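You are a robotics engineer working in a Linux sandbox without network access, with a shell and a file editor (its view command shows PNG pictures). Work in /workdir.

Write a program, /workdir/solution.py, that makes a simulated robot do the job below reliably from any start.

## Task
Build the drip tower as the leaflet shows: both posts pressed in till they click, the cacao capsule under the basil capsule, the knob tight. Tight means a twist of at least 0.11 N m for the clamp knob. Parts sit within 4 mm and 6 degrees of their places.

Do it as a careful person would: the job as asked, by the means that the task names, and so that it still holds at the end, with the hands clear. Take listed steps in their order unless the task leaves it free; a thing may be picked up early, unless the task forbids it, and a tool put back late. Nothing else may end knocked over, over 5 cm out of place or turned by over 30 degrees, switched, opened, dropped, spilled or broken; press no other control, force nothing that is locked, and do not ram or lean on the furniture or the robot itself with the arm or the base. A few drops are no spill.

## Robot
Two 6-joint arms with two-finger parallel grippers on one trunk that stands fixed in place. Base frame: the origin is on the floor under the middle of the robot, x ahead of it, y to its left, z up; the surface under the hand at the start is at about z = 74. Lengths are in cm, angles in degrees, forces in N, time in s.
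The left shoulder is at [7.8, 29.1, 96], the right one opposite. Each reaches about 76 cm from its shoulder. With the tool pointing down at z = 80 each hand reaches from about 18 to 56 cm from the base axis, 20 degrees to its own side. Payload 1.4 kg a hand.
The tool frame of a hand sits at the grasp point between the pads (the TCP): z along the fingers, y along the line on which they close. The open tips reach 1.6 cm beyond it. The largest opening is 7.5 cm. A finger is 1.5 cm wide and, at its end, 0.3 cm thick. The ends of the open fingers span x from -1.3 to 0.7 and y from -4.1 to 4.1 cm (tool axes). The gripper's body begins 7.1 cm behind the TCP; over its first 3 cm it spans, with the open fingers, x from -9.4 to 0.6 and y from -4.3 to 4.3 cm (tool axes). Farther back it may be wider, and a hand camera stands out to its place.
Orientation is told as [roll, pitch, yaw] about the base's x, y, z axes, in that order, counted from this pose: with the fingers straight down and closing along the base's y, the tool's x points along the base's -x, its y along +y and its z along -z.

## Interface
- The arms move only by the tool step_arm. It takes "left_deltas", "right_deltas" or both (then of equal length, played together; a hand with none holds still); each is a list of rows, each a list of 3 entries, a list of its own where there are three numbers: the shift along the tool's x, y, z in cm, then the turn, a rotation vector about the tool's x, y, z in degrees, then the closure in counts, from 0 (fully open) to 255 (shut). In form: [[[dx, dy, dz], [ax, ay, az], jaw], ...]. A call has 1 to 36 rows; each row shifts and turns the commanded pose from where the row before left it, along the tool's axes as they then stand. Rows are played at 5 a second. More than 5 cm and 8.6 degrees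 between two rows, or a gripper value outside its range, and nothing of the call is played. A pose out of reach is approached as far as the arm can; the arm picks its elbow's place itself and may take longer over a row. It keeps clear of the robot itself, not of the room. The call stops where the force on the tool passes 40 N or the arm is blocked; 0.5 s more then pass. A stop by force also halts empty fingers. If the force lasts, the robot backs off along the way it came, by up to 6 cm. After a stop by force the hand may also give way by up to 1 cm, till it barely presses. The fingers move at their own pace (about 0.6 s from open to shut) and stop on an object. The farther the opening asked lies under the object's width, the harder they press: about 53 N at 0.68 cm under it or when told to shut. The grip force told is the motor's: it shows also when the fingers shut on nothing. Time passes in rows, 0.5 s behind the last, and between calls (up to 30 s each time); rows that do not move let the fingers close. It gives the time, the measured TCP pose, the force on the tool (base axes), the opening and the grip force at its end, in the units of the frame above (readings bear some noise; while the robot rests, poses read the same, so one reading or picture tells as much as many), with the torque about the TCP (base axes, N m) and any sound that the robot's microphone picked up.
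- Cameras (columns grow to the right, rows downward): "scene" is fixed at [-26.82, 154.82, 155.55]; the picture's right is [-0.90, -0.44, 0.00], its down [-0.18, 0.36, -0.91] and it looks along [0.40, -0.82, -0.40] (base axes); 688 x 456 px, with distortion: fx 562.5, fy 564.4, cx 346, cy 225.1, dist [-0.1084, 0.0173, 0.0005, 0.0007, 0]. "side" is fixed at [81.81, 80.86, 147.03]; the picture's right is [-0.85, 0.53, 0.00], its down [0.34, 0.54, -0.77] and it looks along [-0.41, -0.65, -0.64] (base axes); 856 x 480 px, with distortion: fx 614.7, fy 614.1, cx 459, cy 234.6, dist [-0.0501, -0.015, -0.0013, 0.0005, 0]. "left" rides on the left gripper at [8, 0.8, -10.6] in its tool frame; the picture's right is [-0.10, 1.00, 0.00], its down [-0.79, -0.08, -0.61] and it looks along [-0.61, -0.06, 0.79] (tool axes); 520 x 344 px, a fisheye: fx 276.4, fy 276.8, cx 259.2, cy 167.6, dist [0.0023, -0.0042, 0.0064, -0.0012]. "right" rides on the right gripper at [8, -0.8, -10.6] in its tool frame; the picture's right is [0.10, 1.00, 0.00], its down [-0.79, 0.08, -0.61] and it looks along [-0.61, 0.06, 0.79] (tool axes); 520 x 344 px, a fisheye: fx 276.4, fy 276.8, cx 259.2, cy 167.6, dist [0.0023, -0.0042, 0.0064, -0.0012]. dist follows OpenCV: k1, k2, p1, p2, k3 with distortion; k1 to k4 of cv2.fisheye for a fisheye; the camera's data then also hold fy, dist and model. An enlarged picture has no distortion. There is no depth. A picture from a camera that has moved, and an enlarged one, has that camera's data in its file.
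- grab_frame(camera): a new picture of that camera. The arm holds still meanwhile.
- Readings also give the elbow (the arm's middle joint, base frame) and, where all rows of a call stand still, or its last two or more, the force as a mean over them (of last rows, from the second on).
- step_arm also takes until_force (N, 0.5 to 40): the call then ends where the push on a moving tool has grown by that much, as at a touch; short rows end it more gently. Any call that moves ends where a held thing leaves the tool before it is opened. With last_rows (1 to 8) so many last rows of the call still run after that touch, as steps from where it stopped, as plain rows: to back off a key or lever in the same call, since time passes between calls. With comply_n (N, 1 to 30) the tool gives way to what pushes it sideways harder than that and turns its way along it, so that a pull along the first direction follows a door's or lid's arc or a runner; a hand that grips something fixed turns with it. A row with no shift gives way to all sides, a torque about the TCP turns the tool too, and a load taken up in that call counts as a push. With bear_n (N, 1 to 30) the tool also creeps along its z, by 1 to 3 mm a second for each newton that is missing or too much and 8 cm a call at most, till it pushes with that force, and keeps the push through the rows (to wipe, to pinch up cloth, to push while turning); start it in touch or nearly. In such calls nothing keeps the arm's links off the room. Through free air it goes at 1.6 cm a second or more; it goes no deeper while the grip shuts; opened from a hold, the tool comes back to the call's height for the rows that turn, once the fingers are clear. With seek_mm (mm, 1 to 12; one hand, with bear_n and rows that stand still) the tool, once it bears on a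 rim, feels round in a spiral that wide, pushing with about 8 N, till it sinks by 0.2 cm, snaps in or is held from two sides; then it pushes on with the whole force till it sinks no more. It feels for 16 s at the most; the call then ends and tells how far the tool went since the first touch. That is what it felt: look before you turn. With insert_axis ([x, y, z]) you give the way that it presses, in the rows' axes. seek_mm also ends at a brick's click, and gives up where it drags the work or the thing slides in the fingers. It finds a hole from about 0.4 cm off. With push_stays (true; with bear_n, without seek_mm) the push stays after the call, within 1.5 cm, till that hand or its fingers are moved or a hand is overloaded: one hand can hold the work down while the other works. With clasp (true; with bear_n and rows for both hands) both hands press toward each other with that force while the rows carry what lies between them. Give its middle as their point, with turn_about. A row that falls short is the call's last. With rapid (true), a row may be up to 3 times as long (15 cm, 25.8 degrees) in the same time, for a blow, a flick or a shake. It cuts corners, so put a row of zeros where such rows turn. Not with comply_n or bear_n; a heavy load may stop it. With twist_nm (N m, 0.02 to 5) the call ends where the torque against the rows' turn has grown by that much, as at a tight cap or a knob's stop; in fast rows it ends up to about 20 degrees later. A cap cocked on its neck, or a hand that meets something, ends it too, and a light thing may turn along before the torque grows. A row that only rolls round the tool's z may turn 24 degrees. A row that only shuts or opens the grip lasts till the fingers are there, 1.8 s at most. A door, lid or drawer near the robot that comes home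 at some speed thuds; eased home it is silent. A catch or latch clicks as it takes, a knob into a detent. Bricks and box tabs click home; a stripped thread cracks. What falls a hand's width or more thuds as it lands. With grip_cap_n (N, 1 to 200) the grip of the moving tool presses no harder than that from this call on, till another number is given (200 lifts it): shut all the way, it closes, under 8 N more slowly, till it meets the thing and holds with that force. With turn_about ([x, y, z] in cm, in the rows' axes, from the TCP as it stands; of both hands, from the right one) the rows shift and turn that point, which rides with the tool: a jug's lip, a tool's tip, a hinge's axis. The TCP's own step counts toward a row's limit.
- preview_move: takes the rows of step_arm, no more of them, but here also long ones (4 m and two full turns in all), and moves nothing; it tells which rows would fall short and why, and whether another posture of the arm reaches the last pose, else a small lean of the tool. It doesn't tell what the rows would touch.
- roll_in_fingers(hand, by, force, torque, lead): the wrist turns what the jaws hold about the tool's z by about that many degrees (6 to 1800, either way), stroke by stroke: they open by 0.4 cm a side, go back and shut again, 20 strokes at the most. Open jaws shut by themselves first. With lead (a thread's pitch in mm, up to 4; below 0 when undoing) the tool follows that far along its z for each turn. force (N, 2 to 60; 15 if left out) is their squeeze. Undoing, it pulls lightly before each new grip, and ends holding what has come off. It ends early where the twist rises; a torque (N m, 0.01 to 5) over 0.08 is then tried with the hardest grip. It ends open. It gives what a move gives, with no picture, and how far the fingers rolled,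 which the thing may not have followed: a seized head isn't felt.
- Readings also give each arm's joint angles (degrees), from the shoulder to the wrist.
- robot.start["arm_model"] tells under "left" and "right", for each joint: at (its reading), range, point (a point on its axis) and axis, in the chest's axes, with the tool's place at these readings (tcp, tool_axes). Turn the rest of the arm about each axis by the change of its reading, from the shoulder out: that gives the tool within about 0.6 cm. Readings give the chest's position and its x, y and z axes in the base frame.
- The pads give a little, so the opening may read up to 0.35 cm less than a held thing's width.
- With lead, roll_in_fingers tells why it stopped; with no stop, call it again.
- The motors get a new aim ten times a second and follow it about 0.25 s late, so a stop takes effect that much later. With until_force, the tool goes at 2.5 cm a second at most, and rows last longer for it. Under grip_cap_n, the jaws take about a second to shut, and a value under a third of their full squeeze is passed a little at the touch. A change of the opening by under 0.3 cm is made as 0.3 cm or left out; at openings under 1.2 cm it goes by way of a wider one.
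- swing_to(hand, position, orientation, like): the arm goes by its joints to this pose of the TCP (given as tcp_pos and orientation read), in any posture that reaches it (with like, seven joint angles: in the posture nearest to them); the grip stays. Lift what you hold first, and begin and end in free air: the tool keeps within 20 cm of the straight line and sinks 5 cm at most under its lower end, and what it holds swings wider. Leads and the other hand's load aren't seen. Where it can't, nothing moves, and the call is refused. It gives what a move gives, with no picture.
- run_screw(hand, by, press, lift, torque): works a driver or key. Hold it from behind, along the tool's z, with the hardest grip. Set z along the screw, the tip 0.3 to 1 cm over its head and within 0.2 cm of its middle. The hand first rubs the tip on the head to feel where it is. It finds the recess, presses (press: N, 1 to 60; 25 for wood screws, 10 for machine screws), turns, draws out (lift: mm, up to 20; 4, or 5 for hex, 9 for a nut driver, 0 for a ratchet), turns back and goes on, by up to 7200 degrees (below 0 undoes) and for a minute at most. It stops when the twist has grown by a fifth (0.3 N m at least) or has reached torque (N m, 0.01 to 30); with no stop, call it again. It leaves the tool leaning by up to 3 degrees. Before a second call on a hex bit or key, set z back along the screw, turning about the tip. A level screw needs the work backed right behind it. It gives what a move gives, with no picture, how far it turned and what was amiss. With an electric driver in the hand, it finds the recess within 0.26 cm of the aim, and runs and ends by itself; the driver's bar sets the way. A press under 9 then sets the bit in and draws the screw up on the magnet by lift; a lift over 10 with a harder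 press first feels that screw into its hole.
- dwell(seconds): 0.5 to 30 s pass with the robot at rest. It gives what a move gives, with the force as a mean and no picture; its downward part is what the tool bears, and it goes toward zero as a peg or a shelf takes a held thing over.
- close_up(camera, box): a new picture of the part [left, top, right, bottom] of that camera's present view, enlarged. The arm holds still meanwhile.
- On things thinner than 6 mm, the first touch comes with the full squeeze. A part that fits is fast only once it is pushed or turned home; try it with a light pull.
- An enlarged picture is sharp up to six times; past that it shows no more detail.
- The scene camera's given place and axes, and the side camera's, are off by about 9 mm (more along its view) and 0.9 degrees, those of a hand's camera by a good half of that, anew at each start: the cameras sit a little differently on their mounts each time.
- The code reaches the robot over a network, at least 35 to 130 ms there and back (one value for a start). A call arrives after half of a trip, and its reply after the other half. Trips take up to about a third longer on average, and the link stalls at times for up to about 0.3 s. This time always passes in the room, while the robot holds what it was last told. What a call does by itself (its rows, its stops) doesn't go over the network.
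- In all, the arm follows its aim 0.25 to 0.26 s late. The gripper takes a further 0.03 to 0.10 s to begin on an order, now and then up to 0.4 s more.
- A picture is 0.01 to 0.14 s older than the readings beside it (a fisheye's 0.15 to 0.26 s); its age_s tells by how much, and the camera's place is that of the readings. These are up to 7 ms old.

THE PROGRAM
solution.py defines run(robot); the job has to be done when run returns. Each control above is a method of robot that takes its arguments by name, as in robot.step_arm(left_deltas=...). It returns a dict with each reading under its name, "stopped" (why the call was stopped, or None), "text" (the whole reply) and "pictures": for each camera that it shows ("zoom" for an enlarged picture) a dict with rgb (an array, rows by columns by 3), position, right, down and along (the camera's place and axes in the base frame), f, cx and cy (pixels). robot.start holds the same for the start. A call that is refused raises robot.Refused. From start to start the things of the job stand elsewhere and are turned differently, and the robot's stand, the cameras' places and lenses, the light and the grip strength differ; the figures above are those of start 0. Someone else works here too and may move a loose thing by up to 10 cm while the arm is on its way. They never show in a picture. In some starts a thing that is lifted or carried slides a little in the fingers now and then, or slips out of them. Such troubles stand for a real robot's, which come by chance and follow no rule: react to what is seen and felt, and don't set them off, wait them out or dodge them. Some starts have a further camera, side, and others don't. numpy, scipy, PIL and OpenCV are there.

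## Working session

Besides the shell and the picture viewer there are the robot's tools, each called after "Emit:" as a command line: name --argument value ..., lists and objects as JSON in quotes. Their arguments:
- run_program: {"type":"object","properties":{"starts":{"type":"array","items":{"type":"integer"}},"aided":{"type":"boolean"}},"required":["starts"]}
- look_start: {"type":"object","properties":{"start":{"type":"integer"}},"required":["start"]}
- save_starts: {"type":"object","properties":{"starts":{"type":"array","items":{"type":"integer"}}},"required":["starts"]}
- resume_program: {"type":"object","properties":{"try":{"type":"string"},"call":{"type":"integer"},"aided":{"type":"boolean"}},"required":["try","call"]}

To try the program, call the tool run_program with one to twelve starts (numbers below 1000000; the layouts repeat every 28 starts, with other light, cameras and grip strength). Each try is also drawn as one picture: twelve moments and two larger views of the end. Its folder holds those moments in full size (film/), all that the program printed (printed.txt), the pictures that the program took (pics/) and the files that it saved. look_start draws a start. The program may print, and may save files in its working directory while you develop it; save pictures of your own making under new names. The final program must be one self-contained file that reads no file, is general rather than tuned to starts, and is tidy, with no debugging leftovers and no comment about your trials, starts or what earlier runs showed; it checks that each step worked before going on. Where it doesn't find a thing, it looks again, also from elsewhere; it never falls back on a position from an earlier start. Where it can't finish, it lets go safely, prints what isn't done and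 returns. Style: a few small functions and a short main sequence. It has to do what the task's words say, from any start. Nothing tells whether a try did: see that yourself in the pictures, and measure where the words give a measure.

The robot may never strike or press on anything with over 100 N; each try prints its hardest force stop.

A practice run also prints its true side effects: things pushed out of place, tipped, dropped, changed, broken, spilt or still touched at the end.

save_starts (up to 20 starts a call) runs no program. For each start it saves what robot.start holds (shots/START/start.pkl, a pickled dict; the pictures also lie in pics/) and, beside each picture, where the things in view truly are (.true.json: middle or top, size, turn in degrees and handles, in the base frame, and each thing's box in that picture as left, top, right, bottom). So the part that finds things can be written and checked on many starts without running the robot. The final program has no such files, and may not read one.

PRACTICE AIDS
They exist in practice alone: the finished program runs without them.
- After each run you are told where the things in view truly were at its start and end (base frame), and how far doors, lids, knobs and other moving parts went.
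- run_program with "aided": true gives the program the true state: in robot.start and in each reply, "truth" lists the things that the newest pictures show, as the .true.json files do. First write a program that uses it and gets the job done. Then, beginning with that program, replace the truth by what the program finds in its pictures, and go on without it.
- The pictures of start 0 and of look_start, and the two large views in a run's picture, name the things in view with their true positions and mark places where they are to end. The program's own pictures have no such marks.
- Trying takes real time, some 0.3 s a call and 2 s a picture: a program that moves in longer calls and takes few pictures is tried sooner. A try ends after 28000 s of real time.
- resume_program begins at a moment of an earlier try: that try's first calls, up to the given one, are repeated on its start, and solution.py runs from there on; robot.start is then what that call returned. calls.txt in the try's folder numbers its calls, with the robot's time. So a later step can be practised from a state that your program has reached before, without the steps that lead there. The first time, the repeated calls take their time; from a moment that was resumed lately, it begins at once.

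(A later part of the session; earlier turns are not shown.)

Emit:
run_program --starts '[168,169,170,172,173,174,175,176,191,192]'

```text
start 168: the program ran to its end; ended at 1764 s after 1018 calls; force stops 0; side effects: none; picture: runs/045_start168/film.png
truly, at the start (base frame, cm): tower base middle [51.5, 11.1, 75.5], turned -119.0 degrees; small flask middle [37.4, 57.1, 77.2], turned -173.0 degrees; drip funnel middle [59.8, 27.5, 79.1], turned -89.0 degrees; small ring arm middle [32.3, 1.6, 74.8], turned -86.0 degrees; large ring arm middle [47.0, -6.1, 74.8], turned 0.0 degrees; infusion glass middle [48.3, 31.2, 77.4], turned -23.0 degrees; stem filter middle [74.5, 35.0, 77.6], turned -162.0 degrees; cacao capsule middle [39.9, -16.1, 75.1], turned -121.0 degrees; basil capsule middle [27.8, -20.6, 75.1], turned 75.0 degrees; drip spreader middle [35.9, 21.3, 74.8], turned -39.0 degrees; rum reservoir middle [41.4, 43.0, 77.7], turned -69.0 degrees; reservoir lid middle [32.2, 45.9, 74.8], turned 99.0 degrees; valve needle middle [63.7, -19.6, 78.5], turned -86.0 degrees; long post middle [62.7, -6.5, 84.0], turned -86.0 degrees; short post middle [63.2, -13.0, 83.0], turned -86.0 degrees; clamp knob middle [44.9, -37.3, 75.3], turned -165.0 degrees
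truly, at the end (base frame, cm): tower base middle [38.8, -2.8, 75.5], turned -171.0 degrees; small flask middle [35.5, -3.4, 79.6], turned 90.0 degrees; drip funnel middle [35.5, -3.5, 83.5], turned -141.0 degrees; small ring arm middle [38.6, -2.8, 89.3], turned -171.0 degrees; large ring arm middle [38.5, -2.8, 99.3], turned -171.0 degrees; infusion glass middle [35.4, -3.3, 89.5], turned -73.0 degrees; stem filter middle [35.4, -3.4, 91.0], turned 149.0 degrees; cacao capsule middle [35.3, -3.3, 88.9], turned -96.0 degrees; basil capsule middle [35.4, -3.3, 91.0], turned 84.0 degrees; drip spreader middle [35.5, -3.3, 93.1], turned -75.0 degrees; rum reservoir middle [35.4, -3.3, 100.0], turned -136.0 degrees; reservoir lid middle [35.3, -3.2, 103.9], turned -12.0 degrees; valve needle middle [35.3, -3.2, 102.3], turned -50.0 degrees; long post middle [43.8, -2.0, 82.5], turned -81.0 degrees; short post middle [43.8, -2.0, 94.7], turned -81.0 degrees; clamp knob middle [43.7, -2.0, 101.4], turned -133.0 degrees

start 169: the program ran to its end; ended at 1745 s after 1076 calls; force stops 0; side effects: none; picture: runs/045_start169/film.png
truly, at the start (base frame, cm): tower base middle [48.4, 6.6, 75.5], turned -167.0 degrees; small flask middle [52.3, 48.5, 77.2], turned -114.0 degrees; drip funnel middle [71.1, 16.2, 79.1], turned -93.0 degrees; small ring arm middle [39.7, -12.2, 74.8], turned -90.0 degrees; large ring arm middle [49.5, -9.9, 74.8], turned -88.0 degrees; infusion glass middle [40.7, 51.9, 77.4], turned -91.0 degrees; stem filter middle [33.0, 30.2, 77.6], turned -171.0 degrees; cacao capsule middle [43.0, -26.9, 75.1], turned 116.0 degrees; basil capsule middle [52.2, -40.9, 75.1], turned -11.0 degrees; drip spreader middle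 [53.6, 22.1, 74.8], turned -80.0 degrees; rum reservoir middle [36.1, 42.6, 77.7], turned 30.0 degrees; reservoir lid middle [46.9, 35.0, 74.8], turned -73.0 degrees; valve needle middle [68.0, -24.1, 78.5], turned -62.0 degrees; long post middle [61.9, -12.5, 84.0], turned -62.0 degrees; short post middle [64.9, -18.3, 83.0], turned -62.0 degrees; clamp knob middle [35.3, -22.8, 75.3], turned -105.0 degrees
truly, at the end (base frame, cm): tower base middle [39.6, -3.5, 75.5], turned -173.0 degrees; small flask middle [36.2, -4.0, 79.6], turned 164.0 degrees; drip funnel middle [36.3, -4.1, 83.5], turned -128.0 degrees; small ring arm middle [39.4, -3.5, 89.3], turned -173.0 degrees; large ring arm middle [39.2, -3.5, 99.3], turned -173.0 degrees; infusion glass middle [36.2, -3.9, 89.5], turned -173.0 degrees; stem filter middle [36.1, -4.0, 91.0], turned 106.0 degrees; cacao capsule middle [36.1, -3.9, 88.9], turned 154.0 degrees; basil capsule middle [36.1, -3.9, 91.0], turned 42.0 degrees; drip spreader middle [36.2, -4.0, 93.1], turned -121.0 degrees; rum reservoir middle [36.1, -3.8, 100.0], turned -53.0 degrees; reservoir lid middle [36.2, -3.9, 103.9], turned -141.0 degrees; valve needle middle [36.2, -3.8, 102.3], turned -22.0 degrees; long post middle [44.5, -2.9, 82.5], turned -83.0 degrees; short post middle [44.5, -2.9, 94.7], turned -83.0 degrees; clamp knob middle [44.5, -2.9, 101.4], turned -112.0 degrees

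start 170: the program ran to its end; ended at 2985 s after 1728 calls; force stops 1, the hardest at 40 N; side effects: none; picture: runs/045_start170/film.png
truly, at the start (base frame, cm): tower base middle [53.5, 5.1, 75.5], turned -89.0 degrees; small flask middle [41.4, 18.6, 77.2], turned -42.0 degrees; drip funnel middle [59.3, 22.2, 79.1], turned -92.0 degrees; small ring arm middle [36.1, 1.5, 74.8], turned -178.0 degrees; large ring arm middle [55.2, -18.7, 74.8], turned 29.0 degrees; infusion glass middle [71.7, 40.7, 77.4], turned 133.0 degrees; stem filter middle [47.4, 30.0, 77.6], turned -82.0 degrees; cacao capsule middle [51.3, -34.2, 75.1], turned -100.0 degrees; basil capsule middle [42.7, -39.0, 75.1], turned 55.0 degrees; drip spreader middle [39.3, 36.7, 74.8], turned 109.0 degrees; rum reservoir middle [41.4, 44.1, 77.7], turned 128.0 degrees; reservoir lid middle [52.0, 54.9, 74.8], turned -4.0 degrees; valve needle middle [71.8, -22.5, 78.5], turned -74.0 degrees; long post middle [68.2, -9.9, 84.0], turned -74.0 degrees; short post middle [70.0, -16.1, 83.0], turned -74.0 degrees; clamp knob middle [52.4, -45.5, 75.3], turned -60.0 degrees
truly, at the end (base frame, cm): tower base middle [38.9, -2.5, 75.5], turned -171.0 degrees; small flask middle [35.6, -3.1, 79.6], turned -79.0 degrees; drip funnel middle [35.6, -3.1, 83.5], turned -141.0 degrees; small ring arm middle [38.7, -2.6, 89.3], turned -171.0 degrees; large ring arm middle [38.5, -2.6, 99.3], turned -171.0 degrees; infusion glass middle [35.4, -3.1, 89.5], turned 111.0 degrees; stem filter middle [35.5, -3.1, 91.0], turned -155.0 degrees; cacao capsule middle [35.4, -3.2, 88.9], turned -61.0 degrees; basil capsule middle [35.4, -3.1, 91.0], turned 108.0 degrees; drip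 spreader middle [35.4, -3.1, 93.1], turned -6.0 degrees; rum reservoir middle [34.0, 62.7, 74.3], turned 122.0 degrees; reservoir lid middle [52.0, 54.9, 74.8], turned -4.0 degrees; valve needle middle [71.8, -22.5, 78.5], turned -74.0 degrees; long post middle [43.8, -1.7, 82.5], turned -81.0 degrees; short post middle [43.8, -1.7, 94.7], turned -81.0 degrees; clamp knob middle [43.8, -1.7, 101.4], turned -23.0 degrees
infusion glass: right hand out of reach, approached as far as the arm can: row 3 (row 3: joint 4 at its end (1 is at the shoulder); short by 0.8 cm and 1.0 degrees)
stem filter: the stem filter is not where it was
rum reservoir: stopped in row 5 (left hand): the held thing left the tool; the commanded pose is now the measured one
rum reservoir: the rum reservoir is not where it was
rum reservoir: the rum reservoir cannot be found
rum reservoir: the rum reservoir cannot be found
rum reservoir: the rum reservoir cannot be found
rum reservoir: the rum reservoir cannot be found
rum reservoir: the rum reservoir cannot be found
rum reservoir: the rum reservoir cannot be found
rum reservoir: the rum reservoir cannot be found
Giving up, as the rum reservoir could not be built in. Not done: rum reservoir, reservoir lid, valve needle

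start 172: the program ran to its end; ended at 1664 s after 1001 calls; force stops 0; side effects: none; picture: runs/045_start172/film.png
truly, at the start (base frame, cm): tower base middle [54.6, 4.5, 75.5], turned -173.0 degrees; small flask middle [48.3, 18.7, 77.2], turned -19.0 degrees; drip funnel middle [57.2, 28.0, 79.1], turned -90.0 degrees; small ring arm middle [30.8, -1.0, 74.8], turned 20.0 degrees; large ring arm middle [50.7, -14.7, 74.8], turned -172.0 degrees; infusion glass middle [66.0, 25.9, 77.4], turned 65.0 degrees; stem filter middle [45.4, 40.7, 77.6], turned -148.0 degrees; cacao capsule middle [42.0, -27.7, 75.1], turned -114.0 degrees; basil capsule middle [55.4, -37.1, 75.1], turned -146.0 degrees; drip spreader middle [35.9, 9.0, 74.8], turned -85.0 degrees; rum reservoir middle [47.2, 52.4, 77.7], turned 30.0 degrees; reservoir lid middle [35.5, 20.7, 74.8], turned -146.0 degrees; valve needle middle [66.6, -20.3, 78.5], turned -99.0 degrees; long post middle [68.6, -7.4, 84.0], turned -99.0 degrees; short post middle [67.6, -13.8, 83.0], turned -99.0 degrees; clamp knob middle [30.8, -30.2, 75.3], turned 38.0 degrees
truly, at the end (base frame, cm): tower base middle [41.2, -2.2, 75.5], turned -178.0 degrees; small flask middle [37.6, -2.4, 79.6], turned -44.0 degrees; drip funnel middle [37.7, -2.4, 83.5], turned -134.0 degrees; small ring arm middle [41.0, -2.2, 89.3], turned -178.0 degrees; large ring arm middle [40.8, -2.2, 99.3], turned -178.0 degrees; infusion glass middle [37.7, -2.4, 89.5], turned 23.0 degrees; stem filter middle [37.6, -2.4, 91.0], turned 154.0 degrees; cacao capsule middle [37.6, -2.4, 88.9], turned -81.0 degrees; basil capsule middle [37.6, -2.4, 91.0], turned -115.0 degrees; drip spreader middle [37.7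, -2.4, 93.1], turned -68.0 degrees; rum reservoir middle [37.7, -2.2, 100.0], turned -47.0 degrees; reservoir lid middle [37.7, -2.2, 103.9], turned -153.0 degrees; valve needle middle [37.8, -2.3, 102.3], turned -57.0 degrees; long post middle [46.2, -2.0, 82.5], turned -88.0 degrees; short post middle [46.2, -2.0, 94.7], turned -88.0 degrees; clamp knob middle [46.2, -2.0, 101.4], turned 54.0 degrees

start 173: the program ran to its end; ended at 1891 s after 1052 calls; force stops 0; side effects: none; picture: runs/045_start173/film.png
truly, at the start (base frame, cm): tower base middle [55.0, 5.7, 75.5], turned 102.0 degrees; small flask middle [30.2, 33.9, 77.2], turned 179.0 degrees; drip funnel middle [54.7, 23.1, 79.1], turned -90.0 degrees; small ring arm middle [32.4, -25.8, 74.8], turned 86.0 degrees; large ring arm middle [49.4, -20.7, 74.8], turned 119.0 degrees; infusion glass middle [66.8, 34.3, 77.4], turned 119.0 degrees; stem filter middle [41.5, 30.5, 77.6], turned 23.0 degrees; cacao capsule middle [54.9, -45.1, 75.1], turned -77.0 degrees; basil capsule middle [49.8, -35.1, 75.1], turned -30.0 degrees; drip spreader middle [37.4, 15.5, 74.8], turned -161.0 degrees; rum reservoir middle [39.1, 49.5, 77.4], turned -23.0 degrees; reservoir lid middle [42.1, 53.3, 74.8], turned 15.0 degrees; valve needle middle [62.0, -26.3, 78.5], turned -109.0 degrees; long post middle [66.1, -13.9, 84.0], turned -108.0 degrees; short post middle [64.0, -20.1, 83.0], turned -108.0 degrees; clamp knob middle [40.4, -34.3, 75.3], turned -121.0 degrees
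truly, at the end (base frame, cm): tower base middle [39.6, -4.0, 75.5], turned 173.0 degrees; small flask middle [36.2, -3.5, 79.6], turned 113.0 degrees; drip funnel middle [36.3, -3.6, 83.5], turned -127.0 degrees; small ring arm middle [39.4, -4.0, 89.3], turned 173.0 degrees; large ring arm middle [39.2, -3.9, 99.3], turned 172.0 degrees; infusion glass middle [36.1, -3.6, 89.5], turned 71.0 degrees; stem filter middle [36.0, -3.6, 91.0], turned -29.0 degrees; cacao capsule middle [36.0, -3.6, 88.9], turned -25.0 degrees; basil capsule middle [35.9, -3.7, 91.0], turned 25.0 degrees; drip spreader middle [36.0, -3.6, 93.1], turned 177.0 degrees; rum reservoir middle [36.1, -3.3, 100.0], turned -31.0 degrees; reservoir lid middle [36.2, -3.4, 103.9], turned -67.0 degrees; valve needle middle [36.2, -3.4, 102.3], turned -66.0 degrees; long post middle [44.5, -4.6, 82.5], turned -97.0 degrees; short post middle [44.5, -4.6, 94.7], turned -97.0 degrees; clamp knob middle [44.5, -4.6, 101.4], turned -91.0 degrees
large ring arm: stopped in row 7 (right hand): the held thing left the tool; the commanded pose is now the measured one

start 174: the program ran to its end; ended at 1881 s after 1121 calls; force stops 0; side effects: none; picture: runs/045_start174/film.png
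truly, at the start (base frame, cm): tower base middle [49.3, 10.6, 75.5], turned 176.0 degrees; small flask middle [48.0, -5.3, 77.2], turned 1.0 degrees; drip funnel middle [52.6, 23.1, 79.1], turned -106.0 degrees; small ring arm middle [38.1, -20.5, 74.8], turned 86.0 degrees; large ring arm middle [25.1, -9.0, 74.8], turned -89.0 degrees; infusion glass middle [61.3, 25.1, 77.4], turned 133.0 degrees; stem filter middle [47.0, 52.0, 77.6], turned 76.0 degrees; cacao capsule middle [65.2, -15.7, 75.1], turned -34.0 degrees; basil capsule middle [56.5, -36.3, 75.1], turned 47.0 degrees; drip spreader middle [33.8, 25.9, 74.8], turned 87.0 degrees; rum reservoir middle [36.4, 38.3, 77.7], turned -156.0 degrees; reservoir lid middle [29.0, 17.3, 74.8], turned -176.0 degrees; valve needle middle [49.8, -27.1, 78.5], turned -106.0 degrees; long post middle [53.2, -14.4, 84.0], turned -106.0 degrees; short post middle [51.5, -20.7, 83.0], turned -106.0 degrees; clamp knob middle [38.3, -1.8, 75.3], turned 175.0 degrees
truly, at the end (base frame, cm): tower base middle [40.1, 0.2, 75.5], turned -179.0 degrees; small flask middle [36.7, 0.1, 79.6], turned 16.0 degrees; drip funnel middle [36.8, 0.1, 83.5], turned -149.0 degrees; small ring arm middle [39.9, 0.2, 89.3], turned -179.0 degrees; large ring arm middle [39.7, 0.2, 99.3], turned -180.0 degrees; infusion glass middle [36.6, 0.0, 89.5], turned 88.0 degrees; stem filter middle [36.5, 0.1, 91.0], turned -4.0 degrees; cacao capsule middle [36.5, 0.0, 88.9], turned -3.0 degrees; basil capsule middle [36.5, 0.1, 91.0], turned 77.0 degrees; drip spreader middle [36.6, 0.1, 93.1], turned 58.0 degrees; rum reservoir middle [36.6, 0.2, 100.0], turned 144.0 degrees; reservoir lid middle [36.6, 0.2, 103.9], turned 151.0 degrees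; valve needle middle [36.6, 0.3, 102.3], turned -59.0 degrees; long post middle [45.1, 0.3, 82.5], turned -89.0 degrees; short post middle [45.1, 0.3, 94.7], turned -89.0 degrees; clamp knob middle [45.1, 0.3, 101.4], turned 144.0 degrees
large ring arm: stopped in row 4 (right hand): the held thing left the tool; the commanded pose is now the measured one

start 175: the program ran to its end; ended at 2238 s after 1192 calls; force stops 0; side effects: none; picture: runs/045_start175/film.png
truly, at the start (base frame, cm): tower base middle [70.7, 6.0, 75.5], turned -88.0 degrees; small flask middle [35.9, 9.4, 77.2], turned -19.0 degrees; drip funnel middle [55.4, 29.1, 79.1], turned -108.0 degrees; small ring arm middle [49.7, 0.7, 74.8], turned -10.0 degrees; large ring arm middle [45.9, -21.1, 74.8], turned -100.0 degrees; infusion glass middle [71.8, 37.1, 77.4], turned 64.0 degrees; stem filter middle [50.1, 12.2, 77.6], turned 89.0 degrees; cacao capsule middle [36.8, -33.2, 75.1], turned 93.0 degrees; basil capsule middle [32.4, -10.6, 75.1], turned -124.0 degrees; drip spreader middle [35.5, 20.6, 74.8], turned -91.0 degrees; rum reservoir middle [37.1, 29.9, 77.7], turned 102.0 degrees; reservoir lid middle [44.5, 27.5, 74.8], turned -67.0 degrees; valve needle middle [61.7, -24.7, 78.5], turned -100.0 degrees; long post middle [64.0, -11.8, 84.0], turned -100.0 degrees; short post middle [62.8, -18.2, 83.0], turned -100.0 degrees; clamp knob middle [44.1, -34.9, 75.3], turned 151.0 degrees
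truly, at the end (base frame, cm): tower base middle [38.1, -3.9, 75.5], turned -172.0 degrees; small flask middle [34.6, -4.2, 79.6], turned -38.0 degrees; drip funnel middle [34.6, -4.2, 83.5], turned -156.0 degrees; small ring arm middle [37.9, -3.9, 89.3], turned -171.0 degrees; large ring arm middle [37.7, -3.9, 99.3], turned -172.0 degrees; infusion glass middle [34.6, -4.3, 89.5], turned 13.0 degrees; stem filter middle [34.6, -4.3, 91.0], turned 58.0 degrees; cacao capsule middle [34.6, -4.4, 88.9], turned 146.0 degrees; basil capsule middle [34.6, -4.2, 91.0], turned -121.0 degrees; drip spreader middle [34.6, -4.3, 93.1], turned -126.0 degrees; rum reservoir middle [34.7, -4.4, 100.0], turned 50.0 degrees; reservoir lid middle [34.7, -4.5, 103.9], turned -119.0 degrees; valve needle middle [34.7, -4.5, 102.3], turned -63.0 degrees; long post middle [43.0, -3.1, 82.5], turned -81.0 degrees; short post middle [43.0, -3.1, 94.7], turned -81.0 degrees; clamp knob middle [43.0, -3.1, 101.4], turned -176.0 degrees
small flask: stopped in row 5 (left hand): the held thing left the tool; the commanded pose is now the measured one

start 176: the program ran to its end; ended at 1891 s after 1098 calls; force stops 0; side effects: none; picture: runs/045_start176/film.png
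truly, at the start (base frame, cm): tower base middle [56.4, -2.9, 75.5], turned -180.0 degrees; small flask middle [33.2, 7.8, 77.2], turned 162.0 degrees; drip funnel middle [59.3, 10.4, 79.1], turned -82.0 degrees; small ring arm middle [31.4, -18.7, 74.8], turned 98.0 degrees; large ring arm middle [45.3, -28.9, 74.8], turned 162.0 degrees; infusion glass middle [41.6, 29.2, 77.4], turned -125.0 degrees; stem filter middle [38.6, -4.8, 77.6], turned -45.0 degrees; cacao capsule middle [67.5, -19.3, 75.1], turned -169.0 degrees; basil capsule middle [39.7, -43.7, 75.1], turned -144.0 degrees; drip spreader middle [46.0, 9.9, 74.8], turned -157.0 degrees; rum reservoir middle [54.3, 41.4, 77.7], turned -37.0 degrees; reservoir lid middle [43.2, 18.8, 74.8], turned 151.0 degrees; valve needle middle [58.2, -37.6, 78.5], turned -90.0 degrees; long post middle [58.2, -24.5, 84.0], turned -90.0 degrees; short post middle [58.2, -31.0, 83.0], turned -90.0 degrees; clamp knob middle [50.8, -18.1, 75.3], turned -56.0 degrees
truly, at the end (base frame, cm): tower base middle [40.9, -4.0, 75.5], turned -177.0 degrees; small flask middle [37.6, -4.3, 79.6], turned 149.0 degrees; drip funnel middle [37.6, -4.3, 83.5], turned -102.0 degrees; small ring arm middle [40.7, -4.0, 89.3], turned -178.0 degrees; large ring arm middle [40.6, -4.1, 99.3], turned -177.0 degrees; infusion glass middle [37.5, -4.2, 89.5], turned 179.0 degrees; stem filter middle [37.5, -4.1, 91.0], turned -42.0 degrees; cacao capsule middle [37.5, -4.2, 88.9], turned -122.0 degrees; basil capsule middle [37.5, -4.2, 91.0], turned -84.0 degrees; drip spreader middle [37.5, -4.2, 93.1], turned -170.0 degrees; rum reservoir middle [37.4, -4.2, 100.0], turned -96.0 degrees; reservoir lid middle [37.3, -4.3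, 103.9], turned 154.0 degrees; valve needle middle [37.4, -4.3, 102.3], turned -29.0 degrees; long post middle [45.9, -3.8, 82.5], turned -87.0 degrees; short post middle [45.9, -3.8, 94.7], turned -87.0 degrees; clamp knob middle [45.9, -3.8, 101.4], turned -59.0 degrees

start 191: the program ran to its end; ended at 1895 s after 1111 calls; force stops 0; side effects: none; picture: runs/045_start191/film.png
truly, at the start (base frame, cm): tower base middle [52.9, -2.0, 75.5], turned -92.0 degrees; small flask middle [38.8, 11.8, 77.2], turned 156.0 degrees; drip funnel middle [64.5, 20.1, 79.1], turned -73.0 degrees; small ring arm middle [41.0, -18.5, 74.8], turned -12.0 degrees; large ring arm middle [68.0, -4.3, 74.8], turned 66.0 degrees; infusion glass middle [36.6, 39.0, 77.4], turned -150.0 degrees; stem filter middle [42.1, -7.9, 77.6], turned 162.0 degrees; cacao capsule middle [53.2, -33.6, 75.1], turned 95.0 degrees; basil capsule middle [53.3, -43.5, 75.1], turned -10.0 degrees; drip spreader middle [44.8, 24.4, 74.8], turned 82.0 degrees; rum reservoir middle [50.3, 44.8, 77.7], turned 163.0 degrees; reservoir lid middle [48.3, 37.3, 74.8], turned 152.0 degrees; valve needle middle [67.5, -32.1, 78.5], turned -109.0 degrees; long post middle [71.8, -19.7, 84.0], turned -109.0 degrees; short post middle [69.6, -25.9, 83.0], turned -109.0 degrees; clamp knob middle [41.7, -32.2, 75.3], turned 129.0 degrees
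truly, at the end (base frame, cm): tower base middle [38.0, -2.8, 75.5], turned -172.0 degrees; small flask middle [34.7, -3.3, 79.6], turned 135.0 degrees; drip funnel middle [34.8, -3.3, 83.5], turned -111.0 degrees; small ring arm middle [37.8, -2.8, 89.3], turned -172.0 degrees; large ring arm middle [37.7, -2.8, 99.3], turned -173.0 degrees; infusion glass middle [34.6, -3.3, 89.5], turned 142.0 degrees; stem filter middle [34.5, -3.3, 91.0], turned 171.0 degrees; cacao capsule middle [34.5, -3.3, 88.9], turned 122.0 degrees; basil capsule middle [34.5, -3.3, 91.0], turned 44.0 degrees; drip spreader middle [34.5, -3.2, 93.1], turned 28.0 degrees; rum reservoir middle [34.7, -3.2, 100.0], turned 95.0 degrees; reservoir lid middle [34.6, -3.2, 103.9], turned 83.0 degrees; valve needle middle [34.6, -3.2, 102.3], turned -64.0 degrees; long post middle [43.0, -2.1, 82.5], turned -82.0 degrees; short post middle [43.0, -2.1, 94.7], turned -82.0 degrees; clamp knob middle [43.0, -2.1, 101.4], turned 142.0 degrees

start 192: the program ran to its end; ended at 1850 s after 1073 calls; force stops 0; side effects: none; picture: runs/045_start192/film.png
truly, at the start (base frame, cm): tower base middle [51.1, 11.4, 75.5], turned 92.0 degrees; small flask middle [28.4, 18.1, 77.2], turned -41.0 degrees; drip funnel middle [51.0, 33.8, 79.1], turned -96.0 degrees; small ring arm middle [32.9, -31.5, 74.8], turned -144.0 degrees; large ring arm middle [33.3, 3.2, 74.8], turned -68.0 degrees; infusion glass middle [58.9, 35.2, 77.4], turned -88.0 degrees; stem filter middle [34.3, 27.7, 77.6], turned -143.0 degrees; cacao capsule middle [60.8, -10.4, 75.1], turned -124.0 degrees; basil capsule middle [61.4, -20.6, 75.1], turned -35.0 degrees; drip spreader middle [30.0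, 41.7, 74.8], turned 41.0 degrees; rum reservoir middle [45.8, 59.1, 77.7], turned 68.0 degrees; reservoir lid middle [72.3, 38.1, 74.8], turned -88.0 degrees; valve needle middle [53.2, -17.6, 78.5], turned -90.0 degrees; long post middle [53.2, -4.5, 84.0], turned -90.0 degrees; short post middle [53.2, -11.0, 83.0], turned -90.0 degrees; clamp knob middle [23.7, -11.4, 75.3], turned 14.0 degrees
truly, at the end (base frame, cm): tower base middle [36.6, -1.7, 75.5], turned 171.0 degrees; small flask middle [33.2, -1.1, 79.6], turned -65.0 degrees; drip funnel middle [33.3, -1.2, 83.5], turned -159.0 degrees; small ring arm middle [36.4, -1.6, 89.3], turned 171.0 degrees; large ring arm middle [36.2, -1.6, 99.3], turned 171.0 degrees; infusion glass middle [33.1, -1.2, 89.5], turned -156.0 degrees; stem filter middle [33.0, -1.2, 91.0], turned 178.0 degrees; cacao capsule middle [32.9, -1.2, 88.9], turned -102.0 degrees; basil capsule middle [33.0, -1.2, 91.0], turned 17.0 degrees; drip spreader middle [33.0, -1.2, 93.1], turned -57.0 degrees; rum reservoir middle [33.2, -1.1, 100.0], turned -22.0 degrees; reservoir lid middle [33.2, -1.1, 103.9], turned 172.0 degrees; valve needle middle [33.2, -1.1, 102.3], turned -36.0 degrees; long post middle [41.5, -2.4, 82.5], turned -99.0 degrees; short post middle [41.5, -2.4, 94.7], turned -99.0 degrees; clamp knob middle [41.5, -2.4, 101.4], turned 45.0 degrees
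```

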